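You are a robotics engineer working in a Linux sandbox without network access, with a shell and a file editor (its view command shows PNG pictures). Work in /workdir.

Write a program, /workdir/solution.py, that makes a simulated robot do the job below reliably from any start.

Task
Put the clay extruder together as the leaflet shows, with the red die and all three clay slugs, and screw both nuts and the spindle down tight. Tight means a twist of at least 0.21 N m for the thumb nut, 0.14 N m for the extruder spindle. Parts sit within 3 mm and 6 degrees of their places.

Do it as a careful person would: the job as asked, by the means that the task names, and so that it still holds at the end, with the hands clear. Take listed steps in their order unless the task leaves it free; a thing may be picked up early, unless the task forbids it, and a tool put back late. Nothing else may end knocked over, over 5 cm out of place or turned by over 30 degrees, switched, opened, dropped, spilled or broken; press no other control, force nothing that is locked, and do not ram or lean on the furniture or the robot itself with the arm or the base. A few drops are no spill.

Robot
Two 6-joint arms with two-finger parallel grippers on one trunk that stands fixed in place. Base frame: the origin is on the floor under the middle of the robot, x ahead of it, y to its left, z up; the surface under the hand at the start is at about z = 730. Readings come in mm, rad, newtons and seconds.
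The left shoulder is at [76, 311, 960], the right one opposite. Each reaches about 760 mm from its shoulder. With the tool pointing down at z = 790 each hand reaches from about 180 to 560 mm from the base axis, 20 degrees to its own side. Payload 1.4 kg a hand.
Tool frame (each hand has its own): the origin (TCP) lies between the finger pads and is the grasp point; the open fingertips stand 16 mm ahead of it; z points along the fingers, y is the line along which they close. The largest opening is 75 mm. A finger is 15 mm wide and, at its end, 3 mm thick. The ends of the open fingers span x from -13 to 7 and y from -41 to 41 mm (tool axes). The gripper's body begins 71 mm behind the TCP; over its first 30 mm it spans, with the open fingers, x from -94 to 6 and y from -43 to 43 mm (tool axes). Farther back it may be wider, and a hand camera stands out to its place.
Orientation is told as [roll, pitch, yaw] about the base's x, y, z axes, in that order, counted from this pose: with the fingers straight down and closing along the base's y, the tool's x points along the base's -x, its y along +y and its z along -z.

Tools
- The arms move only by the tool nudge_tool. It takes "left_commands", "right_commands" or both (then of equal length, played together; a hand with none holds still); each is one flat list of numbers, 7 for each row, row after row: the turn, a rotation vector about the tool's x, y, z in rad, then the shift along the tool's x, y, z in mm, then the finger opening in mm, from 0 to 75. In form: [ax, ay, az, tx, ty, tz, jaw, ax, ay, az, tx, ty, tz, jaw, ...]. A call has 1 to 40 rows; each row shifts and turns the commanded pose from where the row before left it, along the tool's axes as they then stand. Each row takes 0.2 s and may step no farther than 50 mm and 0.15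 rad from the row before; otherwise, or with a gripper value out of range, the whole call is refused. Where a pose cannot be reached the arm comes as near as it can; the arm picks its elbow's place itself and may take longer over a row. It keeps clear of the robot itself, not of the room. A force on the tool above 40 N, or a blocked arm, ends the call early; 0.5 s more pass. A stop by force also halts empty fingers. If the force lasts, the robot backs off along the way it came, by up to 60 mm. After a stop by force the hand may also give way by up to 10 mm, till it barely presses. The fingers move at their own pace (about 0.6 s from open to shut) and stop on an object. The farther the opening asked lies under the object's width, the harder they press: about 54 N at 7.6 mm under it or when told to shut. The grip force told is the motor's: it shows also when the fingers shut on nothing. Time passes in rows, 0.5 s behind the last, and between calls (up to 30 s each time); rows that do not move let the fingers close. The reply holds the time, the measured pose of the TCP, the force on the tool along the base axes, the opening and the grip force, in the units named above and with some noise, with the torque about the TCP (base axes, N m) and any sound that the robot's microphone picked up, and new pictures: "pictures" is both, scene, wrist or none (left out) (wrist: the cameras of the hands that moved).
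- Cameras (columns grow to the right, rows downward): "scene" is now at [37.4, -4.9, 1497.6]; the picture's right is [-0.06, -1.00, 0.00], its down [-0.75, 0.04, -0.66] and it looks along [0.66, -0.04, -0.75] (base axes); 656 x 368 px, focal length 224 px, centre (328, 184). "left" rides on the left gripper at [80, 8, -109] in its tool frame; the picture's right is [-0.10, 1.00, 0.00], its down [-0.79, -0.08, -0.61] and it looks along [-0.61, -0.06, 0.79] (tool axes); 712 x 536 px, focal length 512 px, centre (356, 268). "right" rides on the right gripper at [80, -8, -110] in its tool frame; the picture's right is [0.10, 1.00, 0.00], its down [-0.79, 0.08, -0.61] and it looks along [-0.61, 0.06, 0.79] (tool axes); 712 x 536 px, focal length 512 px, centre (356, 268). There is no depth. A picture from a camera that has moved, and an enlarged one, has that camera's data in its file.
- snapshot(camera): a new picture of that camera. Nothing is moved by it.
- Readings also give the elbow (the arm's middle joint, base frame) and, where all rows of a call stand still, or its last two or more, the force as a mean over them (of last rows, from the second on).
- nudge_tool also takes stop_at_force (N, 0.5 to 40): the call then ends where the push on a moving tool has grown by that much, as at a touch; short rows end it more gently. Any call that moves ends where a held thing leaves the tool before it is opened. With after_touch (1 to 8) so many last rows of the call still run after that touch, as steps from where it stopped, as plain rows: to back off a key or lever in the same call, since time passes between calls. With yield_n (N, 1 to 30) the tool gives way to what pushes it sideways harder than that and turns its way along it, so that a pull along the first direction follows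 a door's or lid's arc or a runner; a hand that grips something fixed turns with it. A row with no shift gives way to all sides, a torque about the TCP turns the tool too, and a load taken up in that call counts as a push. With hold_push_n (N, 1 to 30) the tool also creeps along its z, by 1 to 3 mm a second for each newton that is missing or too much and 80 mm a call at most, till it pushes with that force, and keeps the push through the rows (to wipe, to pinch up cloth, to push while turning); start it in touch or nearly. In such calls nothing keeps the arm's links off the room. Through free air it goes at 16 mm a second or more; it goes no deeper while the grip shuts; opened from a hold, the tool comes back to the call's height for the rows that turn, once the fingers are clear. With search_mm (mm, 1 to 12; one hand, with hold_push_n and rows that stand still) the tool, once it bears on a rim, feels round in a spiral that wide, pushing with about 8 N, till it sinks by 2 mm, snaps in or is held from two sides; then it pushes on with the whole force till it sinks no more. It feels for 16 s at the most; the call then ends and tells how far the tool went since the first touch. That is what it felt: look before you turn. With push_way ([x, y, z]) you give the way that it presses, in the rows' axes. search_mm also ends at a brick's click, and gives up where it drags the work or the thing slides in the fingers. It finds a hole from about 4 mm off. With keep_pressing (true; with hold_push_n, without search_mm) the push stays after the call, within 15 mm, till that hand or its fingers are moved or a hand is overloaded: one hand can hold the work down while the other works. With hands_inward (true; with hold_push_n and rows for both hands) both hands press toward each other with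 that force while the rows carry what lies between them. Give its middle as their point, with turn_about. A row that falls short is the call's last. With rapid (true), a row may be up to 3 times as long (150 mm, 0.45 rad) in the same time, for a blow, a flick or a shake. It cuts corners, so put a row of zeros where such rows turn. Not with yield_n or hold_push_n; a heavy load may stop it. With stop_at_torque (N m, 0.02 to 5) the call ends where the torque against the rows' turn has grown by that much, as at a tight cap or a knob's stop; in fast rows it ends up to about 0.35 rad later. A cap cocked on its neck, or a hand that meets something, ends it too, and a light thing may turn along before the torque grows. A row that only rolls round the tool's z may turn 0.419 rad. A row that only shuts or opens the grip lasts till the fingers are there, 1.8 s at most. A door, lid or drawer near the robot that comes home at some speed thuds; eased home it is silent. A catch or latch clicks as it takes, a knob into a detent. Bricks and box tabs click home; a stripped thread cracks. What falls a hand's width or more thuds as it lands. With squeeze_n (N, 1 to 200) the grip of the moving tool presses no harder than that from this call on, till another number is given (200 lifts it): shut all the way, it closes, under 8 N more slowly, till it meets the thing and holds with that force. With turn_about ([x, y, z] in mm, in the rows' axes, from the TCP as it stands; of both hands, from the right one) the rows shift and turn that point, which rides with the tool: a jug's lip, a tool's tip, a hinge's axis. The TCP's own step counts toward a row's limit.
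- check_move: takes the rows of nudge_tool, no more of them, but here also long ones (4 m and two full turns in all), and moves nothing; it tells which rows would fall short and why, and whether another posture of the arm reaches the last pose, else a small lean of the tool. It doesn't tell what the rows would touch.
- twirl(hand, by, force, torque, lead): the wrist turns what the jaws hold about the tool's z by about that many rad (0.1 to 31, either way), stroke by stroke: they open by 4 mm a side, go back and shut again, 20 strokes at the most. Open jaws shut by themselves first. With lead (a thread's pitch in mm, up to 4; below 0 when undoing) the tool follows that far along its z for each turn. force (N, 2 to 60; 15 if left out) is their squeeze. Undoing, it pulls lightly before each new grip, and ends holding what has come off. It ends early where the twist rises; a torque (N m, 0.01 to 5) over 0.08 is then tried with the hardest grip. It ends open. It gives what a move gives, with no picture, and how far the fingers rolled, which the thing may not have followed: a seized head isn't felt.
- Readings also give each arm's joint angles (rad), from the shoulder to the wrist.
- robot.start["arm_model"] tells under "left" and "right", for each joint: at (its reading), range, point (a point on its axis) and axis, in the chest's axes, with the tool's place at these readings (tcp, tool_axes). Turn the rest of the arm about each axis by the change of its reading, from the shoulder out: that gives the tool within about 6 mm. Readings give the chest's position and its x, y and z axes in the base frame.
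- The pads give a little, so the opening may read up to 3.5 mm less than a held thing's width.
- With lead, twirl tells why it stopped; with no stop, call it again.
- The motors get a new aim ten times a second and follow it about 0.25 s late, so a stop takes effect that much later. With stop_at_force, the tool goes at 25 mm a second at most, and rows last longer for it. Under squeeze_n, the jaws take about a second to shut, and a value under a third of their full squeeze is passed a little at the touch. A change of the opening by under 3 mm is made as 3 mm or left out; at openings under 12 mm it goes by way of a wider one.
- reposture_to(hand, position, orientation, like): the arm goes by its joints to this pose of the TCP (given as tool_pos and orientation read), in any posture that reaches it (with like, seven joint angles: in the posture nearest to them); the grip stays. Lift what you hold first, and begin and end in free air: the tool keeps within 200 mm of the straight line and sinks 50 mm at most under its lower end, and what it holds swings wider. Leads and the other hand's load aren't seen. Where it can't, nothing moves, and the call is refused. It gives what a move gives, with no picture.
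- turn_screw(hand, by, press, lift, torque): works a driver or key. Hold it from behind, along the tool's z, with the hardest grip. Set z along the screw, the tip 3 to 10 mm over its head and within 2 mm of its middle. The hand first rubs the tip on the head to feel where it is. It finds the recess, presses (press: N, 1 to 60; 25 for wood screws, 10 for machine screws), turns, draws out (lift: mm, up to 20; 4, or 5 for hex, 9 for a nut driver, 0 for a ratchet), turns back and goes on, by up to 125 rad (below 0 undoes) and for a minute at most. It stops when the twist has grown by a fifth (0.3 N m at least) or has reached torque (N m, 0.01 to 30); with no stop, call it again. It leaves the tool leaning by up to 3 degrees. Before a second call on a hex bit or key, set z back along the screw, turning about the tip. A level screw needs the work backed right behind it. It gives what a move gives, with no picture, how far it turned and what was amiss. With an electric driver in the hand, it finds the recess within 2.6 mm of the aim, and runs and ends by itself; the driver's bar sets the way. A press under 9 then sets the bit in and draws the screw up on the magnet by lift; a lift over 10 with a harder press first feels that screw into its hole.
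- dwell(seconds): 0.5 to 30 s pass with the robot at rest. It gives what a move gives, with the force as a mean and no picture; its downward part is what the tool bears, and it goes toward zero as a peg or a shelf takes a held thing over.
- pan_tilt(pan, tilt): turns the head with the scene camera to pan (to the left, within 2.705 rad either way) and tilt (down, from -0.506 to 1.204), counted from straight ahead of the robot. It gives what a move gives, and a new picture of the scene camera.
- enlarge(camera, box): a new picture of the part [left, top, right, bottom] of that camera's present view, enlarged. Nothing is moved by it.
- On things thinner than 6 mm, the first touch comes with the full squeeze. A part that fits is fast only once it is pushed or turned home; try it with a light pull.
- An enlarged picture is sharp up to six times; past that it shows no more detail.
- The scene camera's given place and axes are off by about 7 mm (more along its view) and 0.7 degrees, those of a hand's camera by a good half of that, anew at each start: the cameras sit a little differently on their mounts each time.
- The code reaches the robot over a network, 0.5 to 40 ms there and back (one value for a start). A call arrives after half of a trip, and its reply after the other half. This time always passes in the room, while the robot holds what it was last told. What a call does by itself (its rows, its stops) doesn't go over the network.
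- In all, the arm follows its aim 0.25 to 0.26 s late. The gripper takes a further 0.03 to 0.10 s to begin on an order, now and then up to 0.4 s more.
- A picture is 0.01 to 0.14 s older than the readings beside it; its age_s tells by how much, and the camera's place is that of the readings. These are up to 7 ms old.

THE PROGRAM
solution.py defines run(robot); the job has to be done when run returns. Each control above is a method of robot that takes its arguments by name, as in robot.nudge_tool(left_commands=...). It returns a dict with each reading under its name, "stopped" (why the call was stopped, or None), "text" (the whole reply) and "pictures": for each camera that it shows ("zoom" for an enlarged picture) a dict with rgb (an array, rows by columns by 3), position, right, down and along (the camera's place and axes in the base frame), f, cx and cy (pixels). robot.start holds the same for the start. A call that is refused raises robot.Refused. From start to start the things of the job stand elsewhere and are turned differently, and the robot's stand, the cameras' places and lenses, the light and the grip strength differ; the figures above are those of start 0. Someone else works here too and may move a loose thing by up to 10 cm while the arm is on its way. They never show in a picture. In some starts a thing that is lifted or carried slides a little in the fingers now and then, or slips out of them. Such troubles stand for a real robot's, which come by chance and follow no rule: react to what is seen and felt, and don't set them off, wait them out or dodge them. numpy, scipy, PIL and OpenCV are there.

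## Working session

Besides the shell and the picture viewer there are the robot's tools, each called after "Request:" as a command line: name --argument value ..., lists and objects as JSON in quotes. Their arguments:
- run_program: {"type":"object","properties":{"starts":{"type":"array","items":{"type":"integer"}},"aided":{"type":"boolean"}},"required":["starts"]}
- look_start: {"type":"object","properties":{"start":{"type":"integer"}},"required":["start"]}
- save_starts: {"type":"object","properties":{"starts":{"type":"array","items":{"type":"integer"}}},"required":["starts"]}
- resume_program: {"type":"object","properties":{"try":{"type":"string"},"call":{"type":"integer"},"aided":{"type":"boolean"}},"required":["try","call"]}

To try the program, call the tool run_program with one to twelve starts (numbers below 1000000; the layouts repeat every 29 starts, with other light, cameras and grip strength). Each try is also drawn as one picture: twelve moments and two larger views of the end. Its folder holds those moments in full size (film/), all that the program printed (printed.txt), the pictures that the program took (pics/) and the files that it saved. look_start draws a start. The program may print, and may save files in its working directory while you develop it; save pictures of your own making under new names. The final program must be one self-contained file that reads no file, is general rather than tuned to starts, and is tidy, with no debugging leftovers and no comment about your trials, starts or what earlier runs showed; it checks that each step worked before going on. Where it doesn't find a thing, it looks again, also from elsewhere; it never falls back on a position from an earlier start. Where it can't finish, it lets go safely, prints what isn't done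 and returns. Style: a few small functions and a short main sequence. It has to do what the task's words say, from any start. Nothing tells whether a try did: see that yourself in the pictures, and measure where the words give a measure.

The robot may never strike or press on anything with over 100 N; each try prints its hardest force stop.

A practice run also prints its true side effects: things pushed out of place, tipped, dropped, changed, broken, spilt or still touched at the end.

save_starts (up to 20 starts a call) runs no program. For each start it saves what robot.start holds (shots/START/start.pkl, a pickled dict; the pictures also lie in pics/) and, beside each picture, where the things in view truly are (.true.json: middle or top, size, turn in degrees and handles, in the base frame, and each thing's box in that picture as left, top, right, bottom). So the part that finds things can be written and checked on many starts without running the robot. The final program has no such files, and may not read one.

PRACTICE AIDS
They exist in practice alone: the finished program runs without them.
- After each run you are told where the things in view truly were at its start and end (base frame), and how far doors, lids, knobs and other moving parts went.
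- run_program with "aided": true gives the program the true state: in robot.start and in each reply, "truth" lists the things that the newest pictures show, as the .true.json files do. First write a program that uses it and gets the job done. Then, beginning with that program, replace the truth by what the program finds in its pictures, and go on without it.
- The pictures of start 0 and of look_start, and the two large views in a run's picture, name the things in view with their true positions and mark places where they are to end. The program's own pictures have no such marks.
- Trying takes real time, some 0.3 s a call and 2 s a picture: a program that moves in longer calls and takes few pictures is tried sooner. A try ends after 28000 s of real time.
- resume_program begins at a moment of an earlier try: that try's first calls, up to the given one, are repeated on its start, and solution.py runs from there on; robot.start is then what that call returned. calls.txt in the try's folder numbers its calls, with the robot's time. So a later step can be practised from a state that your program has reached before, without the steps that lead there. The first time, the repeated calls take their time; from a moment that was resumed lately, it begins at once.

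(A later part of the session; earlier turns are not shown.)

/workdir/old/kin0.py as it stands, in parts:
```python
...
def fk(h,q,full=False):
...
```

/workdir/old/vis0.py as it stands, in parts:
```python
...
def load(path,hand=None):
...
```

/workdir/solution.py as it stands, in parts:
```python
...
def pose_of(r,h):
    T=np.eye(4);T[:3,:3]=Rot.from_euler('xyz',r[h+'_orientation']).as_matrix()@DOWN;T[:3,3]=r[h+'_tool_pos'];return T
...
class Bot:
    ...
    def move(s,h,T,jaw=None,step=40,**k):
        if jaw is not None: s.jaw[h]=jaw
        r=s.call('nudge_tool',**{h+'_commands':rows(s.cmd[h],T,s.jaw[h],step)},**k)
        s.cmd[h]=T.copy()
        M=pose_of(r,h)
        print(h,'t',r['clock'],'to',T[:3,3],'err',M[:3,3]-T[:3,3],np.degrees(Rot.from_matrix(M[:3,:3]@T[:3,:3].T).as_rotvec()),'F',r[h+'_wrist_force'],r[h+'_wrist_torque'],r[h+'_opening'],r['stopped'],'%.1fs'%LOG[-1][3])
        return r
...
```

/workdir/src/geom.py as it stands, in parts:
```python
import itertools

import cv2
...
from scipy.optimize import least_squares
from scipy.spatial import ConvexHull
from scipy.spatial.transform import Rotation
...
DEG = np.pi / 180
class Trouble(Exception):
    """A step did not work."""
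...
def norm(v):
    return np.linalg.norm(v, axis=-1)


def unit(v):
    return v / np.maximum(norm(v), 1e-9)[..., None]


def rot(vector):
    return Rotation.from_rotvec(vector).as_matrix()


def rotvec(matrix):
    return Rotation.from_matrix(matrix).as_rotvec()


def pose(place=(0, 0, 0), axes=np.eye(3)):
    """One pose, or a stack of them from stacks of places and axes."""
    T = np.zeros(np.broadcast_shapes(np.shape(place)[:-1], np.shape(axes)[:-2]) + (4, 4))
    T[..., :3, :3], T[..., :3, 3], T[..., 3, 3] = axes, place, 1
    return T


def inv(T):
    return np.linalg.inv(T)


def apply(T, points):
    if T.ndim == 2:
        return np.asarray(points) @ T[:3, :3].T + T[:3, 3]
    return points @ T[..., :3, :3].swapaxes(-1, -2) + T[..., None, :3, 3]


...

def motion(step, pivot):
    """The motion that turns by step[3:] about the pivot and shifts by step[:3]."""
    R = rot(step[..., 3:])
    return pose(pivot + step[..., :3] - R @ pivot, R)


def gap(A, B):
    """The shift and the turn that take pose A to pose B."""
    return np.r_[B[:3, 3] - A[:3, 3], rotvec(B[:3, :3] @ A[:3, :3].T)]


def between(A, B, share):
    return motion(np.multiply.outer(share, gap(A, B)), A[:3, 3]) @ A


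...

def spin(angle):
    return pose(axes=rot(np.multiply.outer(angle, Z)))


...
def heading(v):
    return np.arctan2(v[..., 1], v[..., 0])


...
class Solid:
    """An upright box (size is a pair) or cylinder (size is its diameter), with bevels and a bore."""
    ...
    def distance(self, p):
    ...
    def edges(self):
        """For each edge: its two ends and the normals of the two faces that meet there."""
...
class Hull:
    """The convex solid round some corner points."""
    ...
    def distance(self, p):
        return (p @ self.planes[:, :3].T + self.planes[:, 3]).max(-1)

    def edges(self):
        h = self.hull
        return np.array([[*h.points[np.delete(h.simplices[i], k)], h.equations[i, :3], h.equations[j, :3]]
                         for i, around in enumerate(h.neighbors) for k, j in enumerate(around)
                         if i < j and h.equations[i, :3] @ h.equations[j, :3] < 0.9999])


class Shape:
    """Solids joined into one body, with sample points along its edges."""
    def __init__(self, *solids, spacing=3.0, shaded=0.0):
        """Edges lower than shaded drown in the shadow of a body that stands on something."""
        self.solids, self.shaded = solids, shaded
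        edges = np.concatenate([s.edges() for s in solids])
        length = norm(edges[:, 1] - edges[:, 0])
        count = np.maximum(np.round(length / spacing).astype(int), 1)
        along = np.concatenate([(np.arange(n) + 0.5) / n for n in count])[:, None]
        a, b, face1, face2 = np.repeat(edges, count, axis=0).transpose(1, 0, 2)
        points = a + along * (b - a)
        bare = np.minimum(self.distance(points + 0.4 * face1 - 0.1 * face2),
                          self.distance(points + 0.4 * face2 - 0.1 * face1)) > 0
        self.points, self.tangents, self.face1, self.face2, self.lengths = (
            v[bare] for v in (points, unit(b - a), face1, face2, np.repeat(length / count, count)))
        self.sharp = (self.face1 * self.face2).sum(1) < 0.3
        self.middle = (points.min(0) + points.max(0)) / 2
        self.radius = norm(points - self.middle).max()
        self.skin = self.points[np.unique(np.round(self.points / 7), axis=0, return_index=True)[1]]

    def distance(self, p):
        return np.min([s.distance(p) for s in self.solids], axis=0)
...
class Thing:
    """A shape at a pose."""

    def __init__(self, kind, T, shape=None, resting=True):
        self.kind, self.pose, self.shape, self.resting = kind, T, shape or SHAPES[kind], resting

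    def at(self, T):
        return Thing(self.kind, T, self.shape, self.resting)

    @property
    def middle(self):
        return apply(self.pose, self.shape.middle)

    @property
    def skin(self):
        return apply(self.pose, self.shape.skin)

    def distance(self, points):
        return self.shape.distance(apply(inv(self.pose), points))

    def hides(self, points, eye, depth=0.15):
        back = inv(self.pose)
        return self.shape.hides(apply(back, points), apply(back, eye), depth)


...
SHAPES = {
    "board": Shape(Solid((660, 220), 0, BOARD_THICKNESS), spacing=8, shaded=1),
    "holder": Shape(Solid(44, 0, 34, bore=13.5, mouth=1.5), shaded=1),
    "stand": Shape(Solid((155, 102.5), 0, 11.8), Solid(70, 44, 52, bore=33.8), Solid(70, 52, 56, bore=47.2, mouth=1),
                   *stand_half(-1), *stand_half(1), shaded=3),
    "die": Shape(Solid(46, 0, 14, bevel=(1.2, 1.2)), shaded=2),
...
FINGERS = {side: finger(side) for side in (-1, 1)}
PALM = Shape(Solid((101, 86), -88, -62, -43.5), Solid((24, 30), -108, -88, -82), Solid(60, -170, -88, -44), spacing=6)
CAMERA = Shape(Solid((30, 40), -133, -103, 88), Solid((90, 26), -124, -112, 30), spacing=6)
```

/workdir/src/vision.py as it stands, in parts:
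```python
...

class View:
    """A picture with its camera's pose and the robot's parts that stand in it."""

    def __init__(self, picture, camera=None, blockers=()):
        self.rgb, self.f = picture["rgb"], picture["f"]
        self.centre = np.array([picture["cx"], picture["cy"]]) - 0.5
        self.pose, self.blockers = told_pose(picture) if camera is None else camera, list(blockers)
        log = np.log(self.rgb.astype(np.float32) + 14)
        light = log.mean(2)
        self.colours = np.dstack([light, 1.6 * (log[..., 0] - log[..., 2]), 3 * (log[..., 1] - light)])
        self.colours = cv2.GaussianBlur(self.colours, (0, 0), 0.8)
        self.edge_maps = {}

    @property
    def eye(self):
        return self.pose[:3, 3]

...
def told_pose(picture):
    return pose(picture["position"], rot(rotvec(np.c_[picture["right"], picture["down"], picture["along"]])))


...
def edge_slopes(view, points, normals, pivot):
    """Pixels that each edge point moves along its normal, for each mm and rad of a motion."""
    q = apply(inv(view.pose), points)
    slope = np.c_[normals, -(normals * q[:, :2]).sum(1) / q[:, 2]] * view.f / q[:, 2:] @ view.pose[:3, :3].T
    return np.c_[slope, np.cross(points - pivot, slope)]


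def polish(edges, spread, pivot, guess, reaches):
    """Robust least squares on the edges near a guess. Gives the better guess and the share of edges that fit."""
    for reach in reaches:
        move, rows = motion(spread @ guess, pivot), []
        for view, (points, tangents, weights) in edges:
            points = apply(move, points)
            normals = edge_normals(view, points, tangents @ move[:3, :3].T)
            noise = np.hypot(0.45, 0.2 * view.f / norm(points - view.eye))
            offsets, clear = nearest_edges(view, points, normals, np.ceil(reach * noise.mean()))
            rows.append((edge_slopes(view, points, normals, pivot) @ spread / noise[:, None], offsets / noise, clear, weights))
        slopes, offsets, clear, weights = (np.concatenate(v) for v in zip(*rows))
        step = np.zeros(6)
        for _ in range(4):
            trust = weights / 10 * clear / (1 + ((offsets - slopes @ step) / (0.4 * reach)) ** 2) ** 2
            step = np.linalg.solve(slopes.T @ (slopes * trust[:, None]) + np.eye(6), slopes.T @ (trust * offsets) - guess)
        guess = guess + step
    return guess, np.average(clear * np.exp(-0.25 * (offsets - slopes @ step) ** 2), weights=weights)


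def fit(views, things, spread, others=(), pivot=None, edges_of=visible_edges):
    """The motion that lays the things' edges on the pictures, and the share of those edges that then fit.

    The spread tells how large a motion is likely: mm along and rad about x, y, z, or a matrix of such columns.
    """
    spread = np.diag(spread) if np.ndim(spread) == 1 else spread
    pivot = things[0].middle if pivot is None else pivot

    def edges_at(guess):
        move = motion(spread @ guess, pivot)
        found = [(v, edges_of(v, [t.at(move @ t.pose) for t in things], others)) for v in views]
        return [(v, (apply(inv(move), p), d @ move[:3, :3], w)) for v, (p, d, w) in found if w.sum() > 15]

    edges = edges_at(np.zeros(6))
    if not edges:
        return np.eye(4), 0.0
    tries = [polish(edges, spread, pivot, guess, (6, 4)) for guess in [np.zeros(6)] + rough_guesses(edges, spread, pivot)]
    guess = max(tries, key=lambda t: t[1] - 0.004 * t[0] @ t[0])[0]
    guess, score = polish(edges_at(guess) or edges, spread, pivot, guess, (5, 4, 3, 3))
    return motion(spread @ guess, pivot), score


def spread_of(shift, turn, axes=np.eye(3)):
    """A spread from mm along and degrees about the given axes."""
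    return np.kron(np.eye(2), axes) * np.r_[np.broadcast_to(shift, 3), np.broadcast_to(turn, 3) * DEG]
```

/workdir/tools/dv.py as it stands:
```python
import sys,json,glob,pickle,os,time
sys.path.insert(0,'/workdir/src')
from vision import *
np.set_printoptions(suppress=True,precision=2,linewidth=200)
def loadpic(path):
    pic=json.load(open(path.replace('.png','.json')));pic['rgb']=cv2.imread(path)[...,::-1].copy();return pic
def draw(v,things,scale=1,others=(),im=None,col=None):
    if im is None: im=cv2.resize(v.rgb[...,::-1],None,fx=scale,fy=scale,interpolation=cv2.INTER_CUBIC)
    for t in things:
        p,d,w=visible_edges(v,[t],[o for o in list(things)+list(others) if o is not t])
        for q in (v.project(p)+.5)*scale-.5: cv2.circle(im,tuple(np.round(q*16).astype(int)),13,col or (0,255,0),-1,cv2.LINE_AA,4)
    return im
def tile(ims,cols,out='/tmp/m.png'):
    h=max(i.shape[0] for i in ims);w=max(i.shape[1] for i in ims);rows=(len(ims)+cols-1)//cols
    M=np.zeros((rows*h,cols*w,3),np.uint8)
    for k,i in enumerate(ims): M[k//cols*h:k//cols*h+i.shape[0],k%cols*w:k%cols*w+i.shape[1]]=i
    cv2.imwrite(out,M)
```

View /tmp/m.png

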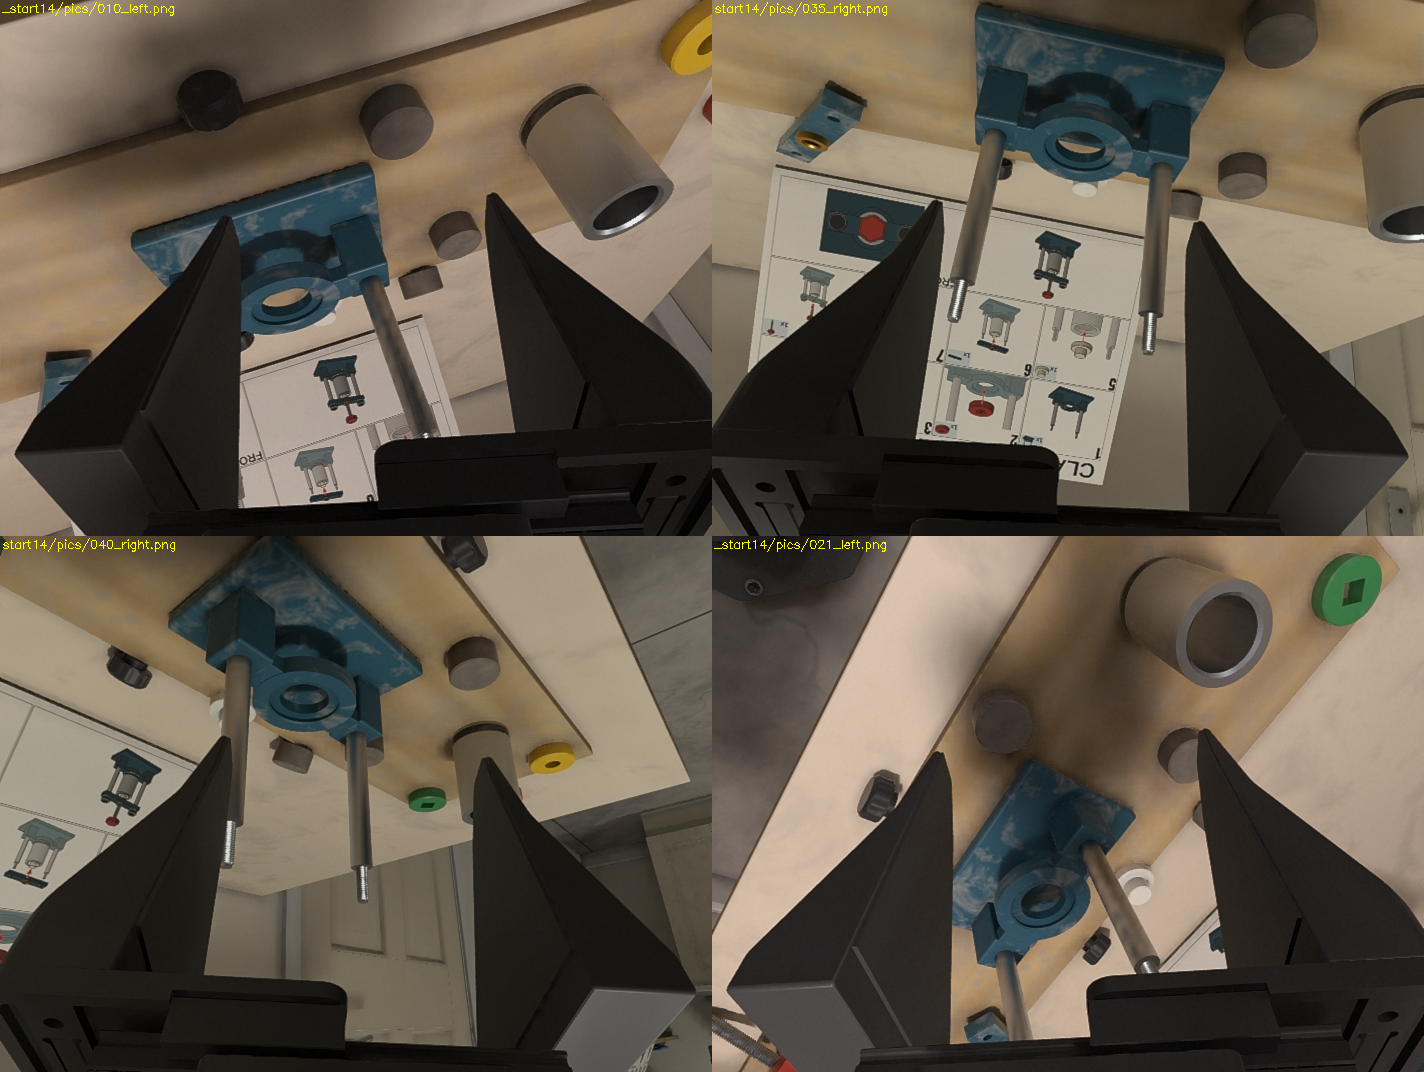

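```bash
cd /workdir && python - <<'E'
import re
s=open('src/geom.py').read()
s=s.replace("import itertools\n","import functools\nimport itertools\n")
s=s.replace('''def gap(A, B):
    """The shift and the turn that take pose A to pose B."""
    return np.r_[B[:3, 3] - A[:3, 3], rotvec(B[:3, :3] @ A[:3, :3].T)]
''','''def gap(A, B):
    """The shift and the turn that take pose A to pose B."""
    return np.concatenate([B[..., :3, 3] - A[..., :3, 3], rotvec(B[..., :3, :3] @ A[..., :3, :3].swapaxes(-1, -2))], -1)
''')
s=s.replace('''def rot(vector):
    return Rotation.from_rotvec(vector).as_matrix()
''','''def rot(vector):
    return Rotation.from_rotvec(np.reshape(vector, (-1, 3))).as_matrix().reshape(np.shape(vector) + (3,))
''')
s=s.replace('''def spin(angle):
    return pose(axes=rot(np.multiply.outer(angle, Z)))
''','''def turn(axis, angle, place=(0, 0, 0)):
    return pose(place, rot(np.multiply.outer(angle, axis)))
''')
s=s.replace('''        self.skin = self.points[np.unique(np.round(self.points / 7), axis=0, return_index=True)[1]]

''','''        self.spacing = spacing

    @functools.cached_property
    def balls(self):
        """Centres and radii of balls that fill the body out to its edges."""
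        step = 2 * self.spacing
        rim = self.points[np.unique(np.round(self.points / step), axis=0, return_index=True)[1]]
        grid = np.stack(np.meshgrid(*map(np.arange, self.points.min(0), self.points.max(0), [step / 2] * 3)), -1).reshape(-1, 3)
        depth = -self.distance(grid)
        inner, free = [], depth > 0
        while free.any():
            inner.append(np.argmax(depth * free))
            free &= norm(grid - grid[inner[-1]]) > max(0.8 * depth[inner[-1]], step)
        return np.r_[rim, grid[inner]], np.r_[np.zeros(len(rim)), depth[inner]]

''')
s=s.replace('''    @property
    def skin(self):
        return apply(self.pose, self.shape.skin)

''','')
open('src/geom.py','w').write(s)
E
cat > src/kin.py <<'E'
from geom import *


# ---------------------------------------------------------------- the arm's kinematics

DOWN = np.diag([-1.0, 1.0, -1.0])
JOINT_LOW = np.array([-2.583, -1.536, 0.30, -1.536, 0.035, -2.059])
JOINT_HIGH = np.array([3.019, 2.059, 3.054, 1.536, 3.107, 2.059])
WRIST_TO_TOOL = pose((-44, 0, -166.3), DOWN)
UPPER_ARM = Shape(Solid((90, 90), 0, 305), spacing=10)
FOREARM = Shape(Hull([(x, y, z + rise) for x, rise in ((-40, 0), (60, 55), (280, 60)) for y in (-40, 40) for z in (-38, 38)]), spacing=10)
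WRIST = Shape(Solid((90, 70), -110, 30), spacing=8)


def shoulder(side):
    return np.array([60.0, 300.0 * side, 960.0])


def links(side, q):
    """The poses of upper arm, forearm, wrist and tool at these joint angles."""
    q = np.moveaxis(q, -1, 0)
    upper = turn(Z, q[0], shoulder(side)) @ turn(Y, q[1], (20, 0, 0))
    fore = upper @ turn(Y, q[2] - np.pi / 2, (0, 0, 264))
    wrist = fore @ turn(Y, q[3] - np.pi / 2, (245, 0, 60))
    return upper, fore, wrist, wrist @ turn(X, np.pi / 2 - q[4], (0, 0, -74)) @ turn(Z, -q[5]) @ WRIST_TO_TOOL


def joints_for(side, tool):
    """The joint angles for a tool pose; out of reach, the elbow's angle falls below its limit."""
    hand = tool @ inv(WRIST_TO_TOOL)
    x, y, z = np.moveaxis(hand[..., :3, 3] - shoulder(side), -1, 0)
    swivel = np.arctan2(y, x)
    M = turn(Z, -swivel) @ hand
    pitch = np.arctan2(M[..., 0, 2], M[..., 2, 2])
    out, up = np.hypot(x, y) - 20 + 74 * np.sin(pitch), z + 74 * np.cos(pitch)
    span, upper, fore = np.hypot(out, up), 264, np.hypot(245, 60)
    lift = np.arctan2(out, up) - np.arccos(np.clip((upper ** 2 + span ** 2 - fore ** 2) / (2 * upper * span), -1, 1))
    elbow = np.arctan2(60, 245) + np.arccos(np.clip((span ** 2 - upper ** 2 - fore ** 2) / (2 * upper * fore), -1, 1))
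    return np.stack([swivel, lift, elbow, pitch + np.pi - lift - elbow, np.arccos(np.clip(-M[..., 1, 2], -1, 1)),
                     -np.arctan2(M[..., 1, 0], M[..., 1, 1])], -1)


def joint_room(q):
    """How far the joints are from their limits (rad); the elbow needs more, as the arm goes weak when stretched."""
    return np.minimum((q - JOINT_LOW) * [1, 1, 0.4, 1, 1, 1], JOINT_HIGH - q).min(-1)


def hand_parts(tool, opening):
    """The shapes of a hand, with their poses."""
    return [(FINGERS[side], tool @ pose((0, side * opening / 2, 0))) for side in (-1, 1)] + [(PALM, tool), (CAMERA, tool)]
E
cat > /tmp/t.py <<'E'
import sys;sys.path.insert(0,'tools');sys.path.insert(0,'old')
from dv import *
from kin import *
import kin0,dev0
q=np.random.default_rng(0).uniform([-1,-.5,.6,-1,.5,-2],[1,1.5,2.5,1,2.5,2],(200,6))
T=links(1,q)[3];print(np.abs(T[3]-kin0.fk('left',q[3])).max(),np.percentile(np.abs(joints_for(1,T)-q).max(1),[50,80,90]))
for n,s in dict(f=FINGERS[1],p=PALM,c=CAMERA,fo=FOREARM,w=WRIST,**SHAPES).items():
    t=time.time();print(n,len(s.balls[0]),(s.balls[1]>0).sum(),round(time.time()-t,2),end='; ')
ims=[]
for s in (0,14,23,7):
    st=pickle.load(open(f'shots/{s}/start.pkl','rb'));v=View(st['pictures']['scene']);th=[]
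    for h,side in(('left',1),('right',-1)):
        T=dev0.pose_of(st,h);L=links(side,joints_for(side,T))
        th+=[Thing('x',P,S,False) for S,P in hand_parts(T,75)+list(zip((UPPER_ARM,FOREARM,WRIST),L))]
    ims.append(draw(v,th,2)[150:,100:1212])
tile(ims[:2]+ims[2:],2)
E
OMP_NUM_THREADS=1 python /tmp/t.py
```

```text
5.684341886080802e-14 [0. 0. 0.]
f 126 44 0.0; p 353 150 0.02; c 93 29 0.0; fo 255 156 0.02; w 185 113 0.01; board 609 385 0.05; holder 391 147 0.01; stand 1619 805 2.27; die 154 66 0.0; barrel 862 198 0.05; slug 192 72 0.0; piston 170 50 0.0; yoke 298 158 0.01; nut 108 40 0.0; spindle 369 116 0.02; 
```

View /tmp/m.png

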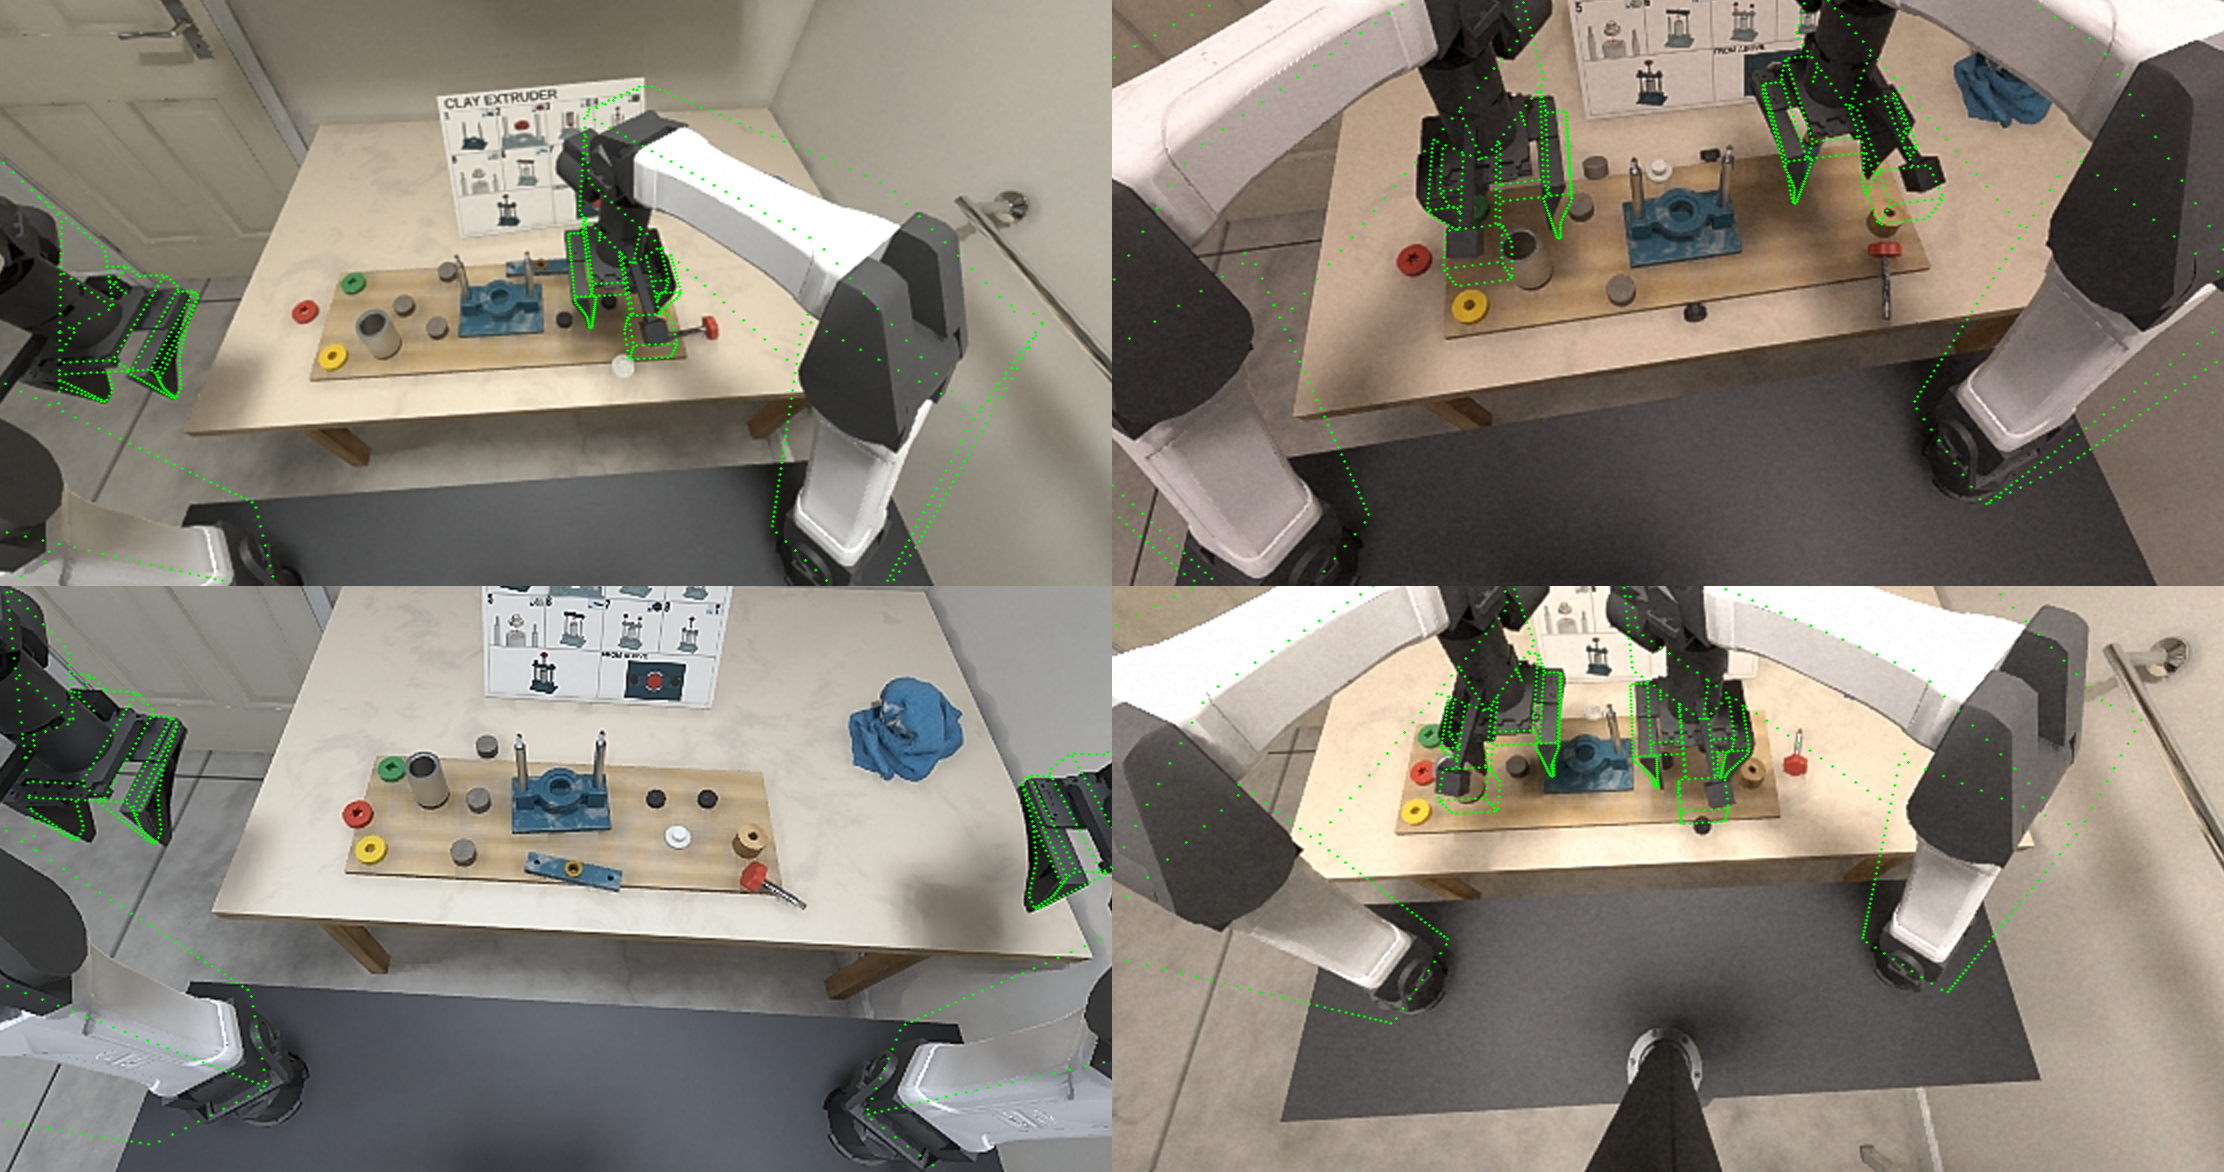

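```bash
cd /workdir && python - <<'E'
s=open('src/kin.py').read()
s=s.replace('UPPER_ARM = Shape(Solid((90, 90), 0, 305), spacing=10)','UPPER_ARM = Shape(Solid((76, 76), -70, 305), spacing=10)')
s=s.replace('WRIST = Shape(Solid((90, 70), -110, 30), spacing=8)','WRIST = Shape(Solid((70, 70), -110, 30), Solid((60, 64), -106, -42, 55), spacing=8)')
open('src/kin.py','w').write(s)
s=open('src/geom.py').read()
s=s.replace("from scipy.spatial import ConvexHull","from scipy.sparse.csgraph import dijkstra\nfrom scipy.spatial import ConvexHull")
s=s.replace('''def motion(step, pivot):
    """The motion that turns by step[3:] about the pivot and shifts by step[:3]."""
    R = rot(step[..., 3:])
    return pose(pivot + step[..., :3] - R @ pivot, R)
''','''def motion(step, pivot=np.zeros(3)):
    """The motion that turns by step[3:] about the pivot and shifts by step[:3]."""
    R = rot(step[..., 3:])
    return pose(pivot + step[..., :3] - R @ pivot, R)
''')
s=s.replace('''    return Rotation.from_matrix(matrix).as_rotvec()
''','''    return Rotation.from_matrix(np.reshape(matrix, (-1, 3, 3))).as_rotvec().reshape(np.shape(matrix)[:-1])
''')
s=s.replace('CAMERA = Shape(Solid((30, 40), -133, -103, 88)','CAMERA = Shape(Solid((32, 40), -136, -101, 86)')
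open('src/geom.py','w').write(s)
s=open('src/vision.py').read()
s=s.replace('''    """Robust least squares on the edges near a guess. Gives the better guess and the share of edges that fit."""
''','''    """Robust least squares on the edges near a guess: the better guess, the share of edges that fit, their firmness."""
''')
s=s.replace('''            rows.append((edge_slopes(view, points, normals, pivot) @ spread / noise[:, None], offsets / noise, clear, weights))
        slopes, offsets, clear, weights = (np.concatenate(v) for v in zip(*rows))
        step = np.zeros(6)
''','''            rows.append((edge_slopes(view, points, normals, pivot) / noise[:, None], offsets / noise, clear, weights))
        plain, offsets, clear, weights = (np.concatenate(v) for v in zip(*rows))
        slopes, step = plain @ spread, np.zeros(6)
''')
s=s.replace('''    return guess, np.average(clear * np.exp(-0.25 * (offsets - slopes @ step) ** 2), weights=weights)
''','''    score = np.average(clear * np.exp(-0.25 * (offsets - slopes @ step) ** 2), weights=weights)
    return guess, score, plain.T @ (plain * trust[:, None])
''')
s=s.replace('''    """The motion that lays the things' edges on the pictures, and the share of those edges that then fit.

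    The spread tells how large a motion is likely: mm along and rad about x, y, z, or a matrix of such columns.
    """
    spread = np.diag(spread) if np.ndim(spread) == 1 else spread
''','''    """Finds the motion that lays the things' edges on the pictures. The spread's six columns are likely motions."""
''')
s=s.replace("        return np.eye(4), 0.0\n","        return Fit(np.eye(4), 0.0, np.zeros((6, 6)))\n")
s=s.replace('''    guess, score = polish(edges_at(guess) or edges, spread, pivot, guess, (5, 4, 3, 3))
    return motion(spread @ guess, pivot), score
''','''    guess, score, firmness = polish(edges_at(guess) or edges, spread, pivot, guess, (5, 4, 3, 3))
    return Fit(motion(spread @ guess, pivot), score, firmness)
''')
s=s.replace('''class View:
''','''Fit = collections.namedtuple("Fit", "move score firmness")


class View:
''')
open('src/vision.py','w').write(s)
s=open('src/geom.py').read()
s=s.replace("import functools\n","import collections\nimport functools\n")
open('src/geom.py','w').write(s)
E
cat > src/arm.py <<'E'
from kin import *
from vision import *


# ---------------------------------------------------------------- the robot and what it knows of the room

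OPEN = 75.0
TRAVEL = np.array([450.0, 450, 350, 220, 220, 130])  # about how far the hand moves for a rad of each joint


class World:
    """The robot's newest readings and the things around it."""

    def __init__(self, robot):
        self.robot, self.readings, self.things = robot, robot.start, []
        self.rng = np.random.default_rng(0)
        self.head, self.arms = Head(self), [Arm(self, "left", 1), Arm(self, "right", -1)]

    def call(self, control, **arguments):
        reply = getattr(self.robot, control)(**arguments)
        if "left_tool_pos" in reply:
            self.readings = reply
        return reply

    def one(self, kind):
        return next(t for t in self.things if t.kind == kind)

    def robot_parts(self):
        return [part for arm in self.arms for part in arm.parts()]


def clearance(parts, things, count, enough=60.0):
    """The least gap between the parts (shapes, each with a stack of count poses) and the things."""
    gaps = np.full(count, enough)
    for shape, poses in parts:
        middles = apply(poses, shape.middle[None])[:, 0]
        for thing in things:
            near = np.flatnonzero(thing.distance(middles) - shape.radius < np.where(gaps < -5, -np.inf, gaps))
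            if len(near):
                centres, radii = shape.balls
                distance = thing.shape.distance(apply(inv(thing.pose) @ poses[near], centres))
                gaps[near] = np.minimum(gaps[near], (distance - radii).min(1))
    return gaps


class Head:
    """The scene camera."""
    ERRORS = np.r_[7, 7, 9, np.full(3, 0.7 * DEG)]

    def __init__(self, world):
        self.world, self.errors = world, np.zeros(6)

    def camera_at(self, told, errors):
        return told @ motion(errors * self.ERRORS)

    def view(self, box=None):
        """A picture of the whole scene, or of a box of it."""
        if box is None:
            picture = self.world.call("snapshot", camera="scene")["pictures"]["scene"]
        else:
            picture = self.world.call("enlarge", camera="scene", box=[int(v) for v in box])["pictures"]["zoom"]
        return View(picture, self, told_pose(picture), self.world.robot_parts())


class Arm:
    """One arm. Its poses are true ones: the errors of its base, joints and hand are allowed for."""
    ERRORS = np.r_[4, 4, 4, np.array([0.7, 1, 0.7, 1, 1, 1, 2, 2, 3]) * DEG, 2, 2, 2, np.full(3, DEG)]

    def __init__(self, world, name, side):
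        self.world, self.name, self.side, self.errors, self.load = world, name, side, np.zeros(18), None
        self.mount = inv(self.told) @ told_pose(world.readings["pictures"][name])
        self.jaw = min(self.opening, OPEN)

    def reading(self, what):
        return np.array(self.world.readings[f"{self.name}_{what}"], float)

    @property
    def opening(self):
        return float(self.reading("opening"))

    @property
    def told(self):
        return pose(self.reading("tool_pos"), Rotation.from_euler("xyz", self.reading("orientation")).as_matrix() @ DOWN)

    @property
    def q(self):
        return joints_for(self.side, self.told)

    @property
    def tool(self):
        return self.links_at(self.q)[3]

    def corrections(self, errors=None):
        e = (self.errors if errors is None else errors) * self.ERRORS
        return motion(e[..., :6], shoulder(self.side)), e[..., 6:12], motion(e[..., 12:])

    def links_at(self, q, errors=None):
        base, offsets, tip = self.corrections(errors)
        upper, fore, wrist, tool = links(self.side, q + offsets)
        return base @ upper, base @ fore, base @ wrist, base @ tool @ tip

    def joints(self, tool):
        base, offsets, tip = self.corrections()
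        return joints_for(self.side, inv(base) @ tool @ inv(tip)) - offsets

    def camera_at(self, q, errors=None):
        return self.links_at(q, errors)[3] @ self.mount

    def parts(self):
        *limbs, tool = self.links_at(self.q)
        return [Thing("robot", T, shape) for shape, T in [*zip((UPPER_ARM, FOREARM, WRIST), limbs), *hand_parts(tool, self.opening)]]

    def view(self):
        picture = self.world.call("snapshot", camera=self.name)["pictures"][self.name]
        return View(picture, self, self.q, self.world.robot_parts())

    def clearance(self, q, opening=None, load=None, ignore=(), enough=60.0):
        """For a stack of joint angles: the least gap to the things and to the rest of the robot."""
        upper, fore, wrist, tool = self.links_at(q)
        hand = hand_parts(tool, self.opening if opening is None else opening) + ([(load.shape, tool @ load.pose)] if load else [])
        things = [t for t in self.world.things if t not in ignore]
        things += [part for arm in self.world.arms if arm is not self for part in arm.parts()]
        own = [(shape, inv(upper) @ T) for shape, T in hand]
        return np.minimum(clearance(hand + [(WRIST, wrist), (FOREARM, fore)], things, len(q), enough),
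                          clearance(own, [Thing("robot", np.eye(4), UPPER_ARM)], len(q), enough))

    def drive(self, path, **options):
        """Plays one row for each of these joint angles. Tells whether all rows were played."""
        aims = links(self.side, np.asarray(path))[3]
        for first in range(0, len(aims), 40):
            steps = inv(np.r_[self.told[None], aims[first:first + 40]][:-1]) @ aims[first:first + 40]
            rows = np.insert(np.c_[rotvec(steps[:, :3, :3]), steps[:, :3, 3]], 6, self.jaw, axis=1)
            reply = self.world.call("nudge_tool", **{f"{self.name}_commands": rows.ravel().tolist()}, **options)
            if reply["stopped"] or "out of reach" in reply["text"]:
                return False
        return True

    def line(self, target, pace, start=None):
        """Joint angles along the straight way to the target, pace mm apart."""
        start = self.tool if start is None else start
        step = gap(start, target)
        count = int(max(norm(step[:3]), 200 * norm(step[3:])) / pace) + 1
        return self.joints(between(start, target, np.arange(1, count + 1) / count))

    def glide(self, target, pace=12.0, **options):
        path = self.line(target, pace)
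        if joint_room(path).min() < -0.02:
            raise Trouble("the hand can't get there")
        return self.drive(path, **options)

    def settle(self, target, within=0.6):
        """Takes up what the soft joints have left of a move."""
        for _ in range(4):
            miss = gap(self.tool, target)
            if max(norm(miss[:3]), 70 * norm(miss[3:])) < within:
                break
            self.glide(target)

    def set_jaw(self, opening, **options):
        self.jaw = float(np.clip(opening, 0, OPEN))
        self.world.call("nudge_tool", **{f"{self.name}_commands": [0.0] * 6 + [self.jaw]}, **options)

    def route(self, goal, margin=20.0):
        """Corners of a short way to these joint angles that keeps the margin, as far as its ends allow."""
        ends = np.array([self.q, goal])
        end_gaps = self.clearance(ends, load=self.load) - 1

        def free(q):
            allowed = (end_gaps + 0.1 * norm((q[:, None] - ends) * TRAVEL)).min(1)
            return self.clearance(q, load=self.load, enough=margin) >= np.minimum(allowed, margin - 1)

        rng, count = self.world.rng, 300
        bases = self.links_at(np.linspace(*ends, 5)[rng.choice([0, 0, 1, 2, 3, 4, 4], count)])[3]
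        moves = rng.normal([-40, 0, 90], [60, 50, 60], (count, 3)) * rng.uniform(0.2, 1.5, (count, 1))
        vias = self.joints(pose(moves) @ bases @ pose(axes=rot(rng.normal(size=(count, 3)) * 0.2)))
        vias = vias[joint_room(vias) > 0.05]
        nodes = np.r_[ends, vias[free(vias)]]
        lengths, proven = norm((nodes[:, None] - nodes) * TRAVEL) + 40, set()
        for _ in range(400):
            before, chain = dijkstra(lengths, indices=0, return_predecessors=True)[1], [1]
            while chain[0] > 0:
                chain.insert(0, before[chain[0]])
            if chain[0] < 0:
                break
            for a, b in set(zip(chain, chain[1:])) - proven:
                if free(np.linspace(nodes[a], nodes[b], int(lengths[a, b] / 12))).all():
                    proven.add((a, b))
                else:
                    lengths[a, b] = lengths[b, a] = np.inf
            if proven >= set(zip(chain, chain[1:])):
                return nodes[chain]
        raise Trouble("there is no free way for the arm")

    def travel(self, goal, margin=20.0):
        """Goes round the things to these joint angles."""
        corners, path = self.route(goal, margin), []
        for a, b in zip(corners, corners[1:]):
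            tools = links(self.side, np.linspace(a, b, 11))[3]
            steps = gap(tools[:-1], tools[1:])
            count = int(10 * max(norm(steps[:, :3]).max() / 40, norm(steps[:, 3:]).max() / 0.13)) + 2
            share = np.arange(1, count + 1) / count
            path += list(a + np.outer(share - 0.08 * np.sin(2 * np.pi * share) * 0.9, b - a) )
        if not self.drive(path):
            raise Trouble("the arm was stopped on its way")
E
python - <<'E'
s=open('/workdir/src/arm.py').read()
s=s.replace('''            count = int(10 * max(norm(steps[:, :3]).max() / 40, norm(steps[:, 3:]).max() / 0.13)) + 2
            share = np.arange(1, count + 1) / count
            path += list(a + np.outer(share - 0.08 * np.sin(2 * np.pi * share) * 0.9, b - a) )
''','''            count = int(10 * max(norm(steps[:, :3]).max() / 30, norm(steps[:, 3:]).max() / 0.12)) + 1
            path += [*np.linspace(a, b, count + 1)[1:], b]
''')
open('/workdir/src/arm.py','w').write(s)
s=open('/workdir/src/vision.py').read()
s=s.replace('''    """A picture with its camera's pose and the robot's parts that stand in it."""

    def __init__(self, picture, camera=None, blockers=()):
        self.rgb, self.f = picture["rgb"], picture["f"]
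        self.centre = np.array([picture["cx"], picture["cy"]]) - 0.5
        self.pose, self.blockers = told_pose(picture) if camera is None else camera, list(blockers)
''','''    """A picture, with the head or arm that took it, how that stood, and the robot's parts that may stand in it."""

    def __init__(self, picture, owner, stance, blockers):
        self.rgb, self.f = picture["rgb"], picture["f"]
        self.centre = np.array([picture["cx"], picture["cy"]]) - 0.5
        self.owner, self.stance, self.blockers = owner, stance, blockers
        self.pose = owner.camera_at(stance, owner.errors)
''')
open('/workdir/src/vision.py','w').write(s)
E
cat > src/calib.py <<'E'
from arm import *


# ---------------------------------------------------------------- learning the errors of arms and cameras

FINGER_OUTLINE = np.array([[7.34, 23.08, -50.59], [7.11, 7.39, -12.63], [6.65, 2.74, 15.46], [5.77, 0.16, 15.19],
                           [-6.65, -0.26, 12.93], [-40.87, 1.49, -27.26]])
PLAY = spread_of(0.7, 0.15)  # what no model of the errors tells


def fit_mount(arm, views):
    """Finds where the camera sits on the hand, from the outline of the wide open fingers in its pictures."""
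    corners = np.array([(FINGER_OUTLINE + [0, OPEN / 2, 0]) * [1, side, 1] for side in (-1, 1)])
    sides = np.diff(corners, axis=1)[:, :, None].repeat(10, axis=2)
    points = (corners[:, :-1, None] + sides * np.linspace(0.12, 0.88, 10)[:, None]).reshape(-1, 3)
    sides = sides.reshape(-1, 3)
    for view in views:
        view.pose = arm.mount
    found = fit(views, [Thing("robot", np.eye(4), PALM)], spread_of([3, 2, 5], 0.5, arm.mount[:3, :3]), pivot=arm.mount[:3, 3],
                edges_of=lambda view, hand, _: (apply(hand[0].pose, points), unit(sides), norm(sides) / 5))
    if found.score < 0.4:
        raise Trouble(f"the {arm.name} camera doesn't see its fingers")
    arm.mount = inv(found.move) @ arm.mount


class Calibration:
    """One least-squares problem for the errors of head and arms and for the poses of the stand and the board."""

    def __init__(self, world):
        self.world, self.sightings = world, []
        self.anchors = {thing: (thing.at(thing.pose), spread_of([8, 8, slack], [slack / 2, slack / 2, 2]))
                        for thing, slack in ((world.one("stand"), 1.0), (world.one("board"), 0.1))}
        sizes = {owner: len(owner.errors) for owner in (world.head, *world.arms)} | dict.fromkeys(self.anchors, 6)
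        self.slots = {key: slice(end - size, end) for (key, size), end in zip(sizes.items(), np.cumsum(list(sizes.values())))}
        self.x, self.doubt = np.zeros(sum(sizes.values())), np.eye(sum(sizes.values()))

    def anchor_pose(self, thing, x):
        first, spread = self.anchors[thing]
        return motion(x[..., self.slots[thing]] @ spread.T, first.middle) @ first.pose

    def seen_as(self, owner, stance, thing, x):
        """The middle of an anchor in a camera's axes, for (a stack of) values of the unknowns."""
        return inv(owner.camera_at(stance, x[..., self.slots[owner]])) @ self.anchor_pose(thing, x) @ pose(thing.shape.middle)

    def likely_motions(self, owner, stance, thing):
        """How far off an anchor may appear in a picture."""
        camera = owner.camera_at(stance, owner.errors)
        moves = gap(thing.pose @ pose(thing.shape.middle), camera @ self.seen_as(owner, stance, thing, self.x + self.doubt))
        return np.linalg.cholesky(moves.T @ moves + 2 * PLAY ** 2)

    def add(self, view):
        """Learns from a picture. Tells whether it showed the stand."""
        for thing in self.anchors:
            view.pose = view.owner.camera_at(view.stance, view.owner.errors)
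            others = [t for t in self.world.things if t is not thing]
            found = fit([view], [thing], self.likely_motions(view.owner, view.stance, thing), others)
            if found.score < 0.45:
                return thing.kind != "stand"
            firmness = found.firmness @ inv(np.eye(6) + PLAY ** 2 @ found.firmness) + 1e-6 * np.eye(6)
            measured = found.move @ thing.pose @ pose(thing.shape.middle)
            self.sightings.append((view.owner, view.stance, thing, view.pose, measured, np.linalg.cholesky(firmness)))
            self.solve()
        return True

    def misses(self, x):
        return np.stack([gap(measured, camera @ self.seen_as(owner, stance, thing, x)) @ weight
                         for owner, stance, thing, camera, measured, weight in self.sightings], -2)

    def solve(self):
        count = len(self.x)
        for round_ in range(4):
            misses = self.misses(self.x + 1e-4 * np.eye(count + 1, count, -1))
            misses *= (1 + (round_ > 0) * norm(misses[0]) ** 2 / 20)[:, None] ** -0.5
            slopes = (misses[1:] - misses[0]).reshape(count, -1) * 1e4
            covariance = inv(slopes @ slopes.T + np.eye(count))
            self.x = self.x - covariance @ (slopes @ misses[0].ravel() + self.x)
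        self.doubt = np.linalg.cholesky(covariance).T
        for key, slot in self.slots.items():
            if key in self.anchors:
                key.pose = self.anchor_pose(key, self.x)
            else:
                key.errors = self.x[slot]


def viewpoints(arm, target, near, far, margin, count=1500):
    """Joint angles, drawn at random, at which the hand is clear of things and its camera has the target in view."""
    rng = arm.world.rng
    toward = heading(target - shoulder(arm.side))
    axes = (turn(Z, toward + rng.normal(0, 0.8, count)) @ turn(Y, -rng.uniform(-0.1, 1.4, count))
            @ turn(X, rng.normal(0, 0.15, count)) @ pose(axes=DOWN))
    sight = unit(np.c_[rng.uniform(-0.15, 0.15, count), rng.uniform(-0.25, 0.05, count), np.ones(count)])
    in_tool = apply(arm.mount, sight * rng.uniform(near, far, (count, 1)))
    q = arm.joints(pose(target) @ axes @ pose(-in_tool))
    q = q[joint_room(q) > 0.12]
    return q[arm.clearance(q, OPEN, enough=margin) >= margin]


def calibrate(calibration, arm, pictures=7):
    """Takes pictures of the stand from the postures that the arm is least sure of."""
    stand = arm.world.one("stand")
    choices, views, good = list(viewpoints(arm, stand.middle, 270, 430, 45, 400))[:80], [], 0
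    while choices and len(views) < 2 * pictures and good < pictures:
        worth = [np.log(np.diag(calibration.likely_motions(arm, q, stand))).sum() - norm((q - arm.q) * TRAVEL) / 250 for q in choices]
        arm.travel(choices.pop(np.argmax(worth)), margin=40)
        views.append(arm.view())
        if len(views) == 2:
            fit_mount(arm, views)
            good += calibration.add(views[0])
        if len(views) >= 2:
            good += calibration.add(views[-1])
    if good < pictures - 2:
        raise Trouble(f"the {arm.name} camera doesn't find the stand")
E
cat > tools/build.py <<'E'
import sys,re
"""build.py main.py [final]: concatenates the modules into solution.py"""
import os
order=['geom','kin','vision','arm','calib','survey','plan','job']
out=[]
names=[f'/workdir/src/{n}.py' for n in order if os.path.exists(f'/workdir/src/{n}.py')]+sys.argv[1:]
for n in names:
    s=re.sub(r'^from \w+ import \*\n','',open(n).read(),flags=re.M).strip('\n')
    out.append(s)
open('/workdir/solution.py','w').write('\n\n\n'.join(out)+'\n')
compile(open('/workdir/solution.py').read(),'solution.py','exec');print('built',sum(o.count('\n')+3 for o in out),'lines')
E
python - <<'E'
import json,pickle
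t=json.load(open('/workdir/shots/14/pics/000_scene.true.json'))
for x in t['things']: print({k:v for k,v in x.items() if k!='box'})
E
```

```text
{'name': 'extruder stand', 'centre': [420.0, -85.0, 834.0], 'size': [156.0, 104.0, 184.0], 'yaw': -90.0, 'tilt': 0, 'foot_top_z': [742.0, 926.0]}
{'name': 'extruder die', 'centre': [432.0, 291.0, 737.0], 'size': [46.0, 46.0, 14.0], 'yaw': -74.0, 'tilt': 0, 'foot_top_z': [730.0, 744.0]}
{'name': 'extruder barrel', 'centre': [385.0, 126.0, 784.0], 'size': [55.0, 55.0, 84.0], 'yaw': -90.0, 'tilt': 0, 'foot_top_z': [742.0, 826.0]}
{'name': 'clay slug', 'centre': [542.0, 26.0, 748.0], 'size': [38.0, 38.0, 22.0], 'yaw': 113.0, 'tilt': 27, 'foot_top_z': [727.0, 769.0]}
{'name': 'clay slug', 'centre': [473.0, 53.0, 753.0], 'size': [38.0, 38.0, 22.0], 'yaw': -116.0, 'tilt': 0, 'foot_top_z': [742.0, 764.0]}
{'name': 'clay slug', 'centre': [335.0, 9.0, 753.0], 'size': [38.0, 38.0, 22.0], 'yaw': -3.0, 'tilt': 0, 'foot_top_z': [742.0, 764.0]}
{'name': 'extruder piston', 'centre': [521.0, -68.0, 753.0], 'size': [39.0, 39.0, 23.0], 'yaw': 17.0, 'tilt': 0, 'foot_top_z': [742.0, 765.0]}
{'name': 'extruder yoke', 'centre': [536.0, -307.0, 751.0], 'size': [144.0, 30.0, 20.0], 'yaw': -35.0, 'tilt': 10, 'foot_top_z': [730.0, 772.0]}
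{'name': 'thumb nut', 'centre': [541.0, -150.0, 744.0], 'size': [30.0, 30.0, 19.0], 'yaw': 74.0, 'tilt': 50, 'foot_top_z': [723.0, 766.0]}
{'name': 'thumb nut', 'centre': [294.0, -83.0, 745.0], 'size': [30.0, 30.0, 19.0], 'yaw': -90.0, 'tilt': 90, 'foot_top_z': [730.0, 760.0]}
{'name': 'extruder spindle', 'centre': [295.0, -342.0, 751.0], 'size': [46.0, 46.0, 101.0], 'yaw': 169.0, 'tilt': 70, 'foot_top_z': [712.0, 790.0]}
{'name': 'extruder die', 'centre': [344.0, 208.0, 749.0], 'size': [46.0, 46.0, 14.0], 'yaw': -90.0, 'tilt': 0, 'foot_top_z': [742.0, 756.0]}
{'name': 'extruder board', 'centre': [420.0, -85.0, 753.0], 'size': [660.0, 220.0, 46.0], 'yaw': -90.0, 'tilt': 0, 'foot_top_z': [730.0, 776.0]}
{'name': 'extruder die', 'centre': [496.0, 208.0, 749.0], 'size': [46.0, 46.0, 14.0], 'yaw': -90.0, 'tilt': 0, 'foot_top_z': [742.0, 756.0]}
{'name': 'leaflet', 'centre': [740.0, -178.0, 863.0], 'size': [420.0, 193.0, 265.0], 'yaw': -91.0, 'tilt': 0, 'foot_top_z': [730.0, 995.0]}
```

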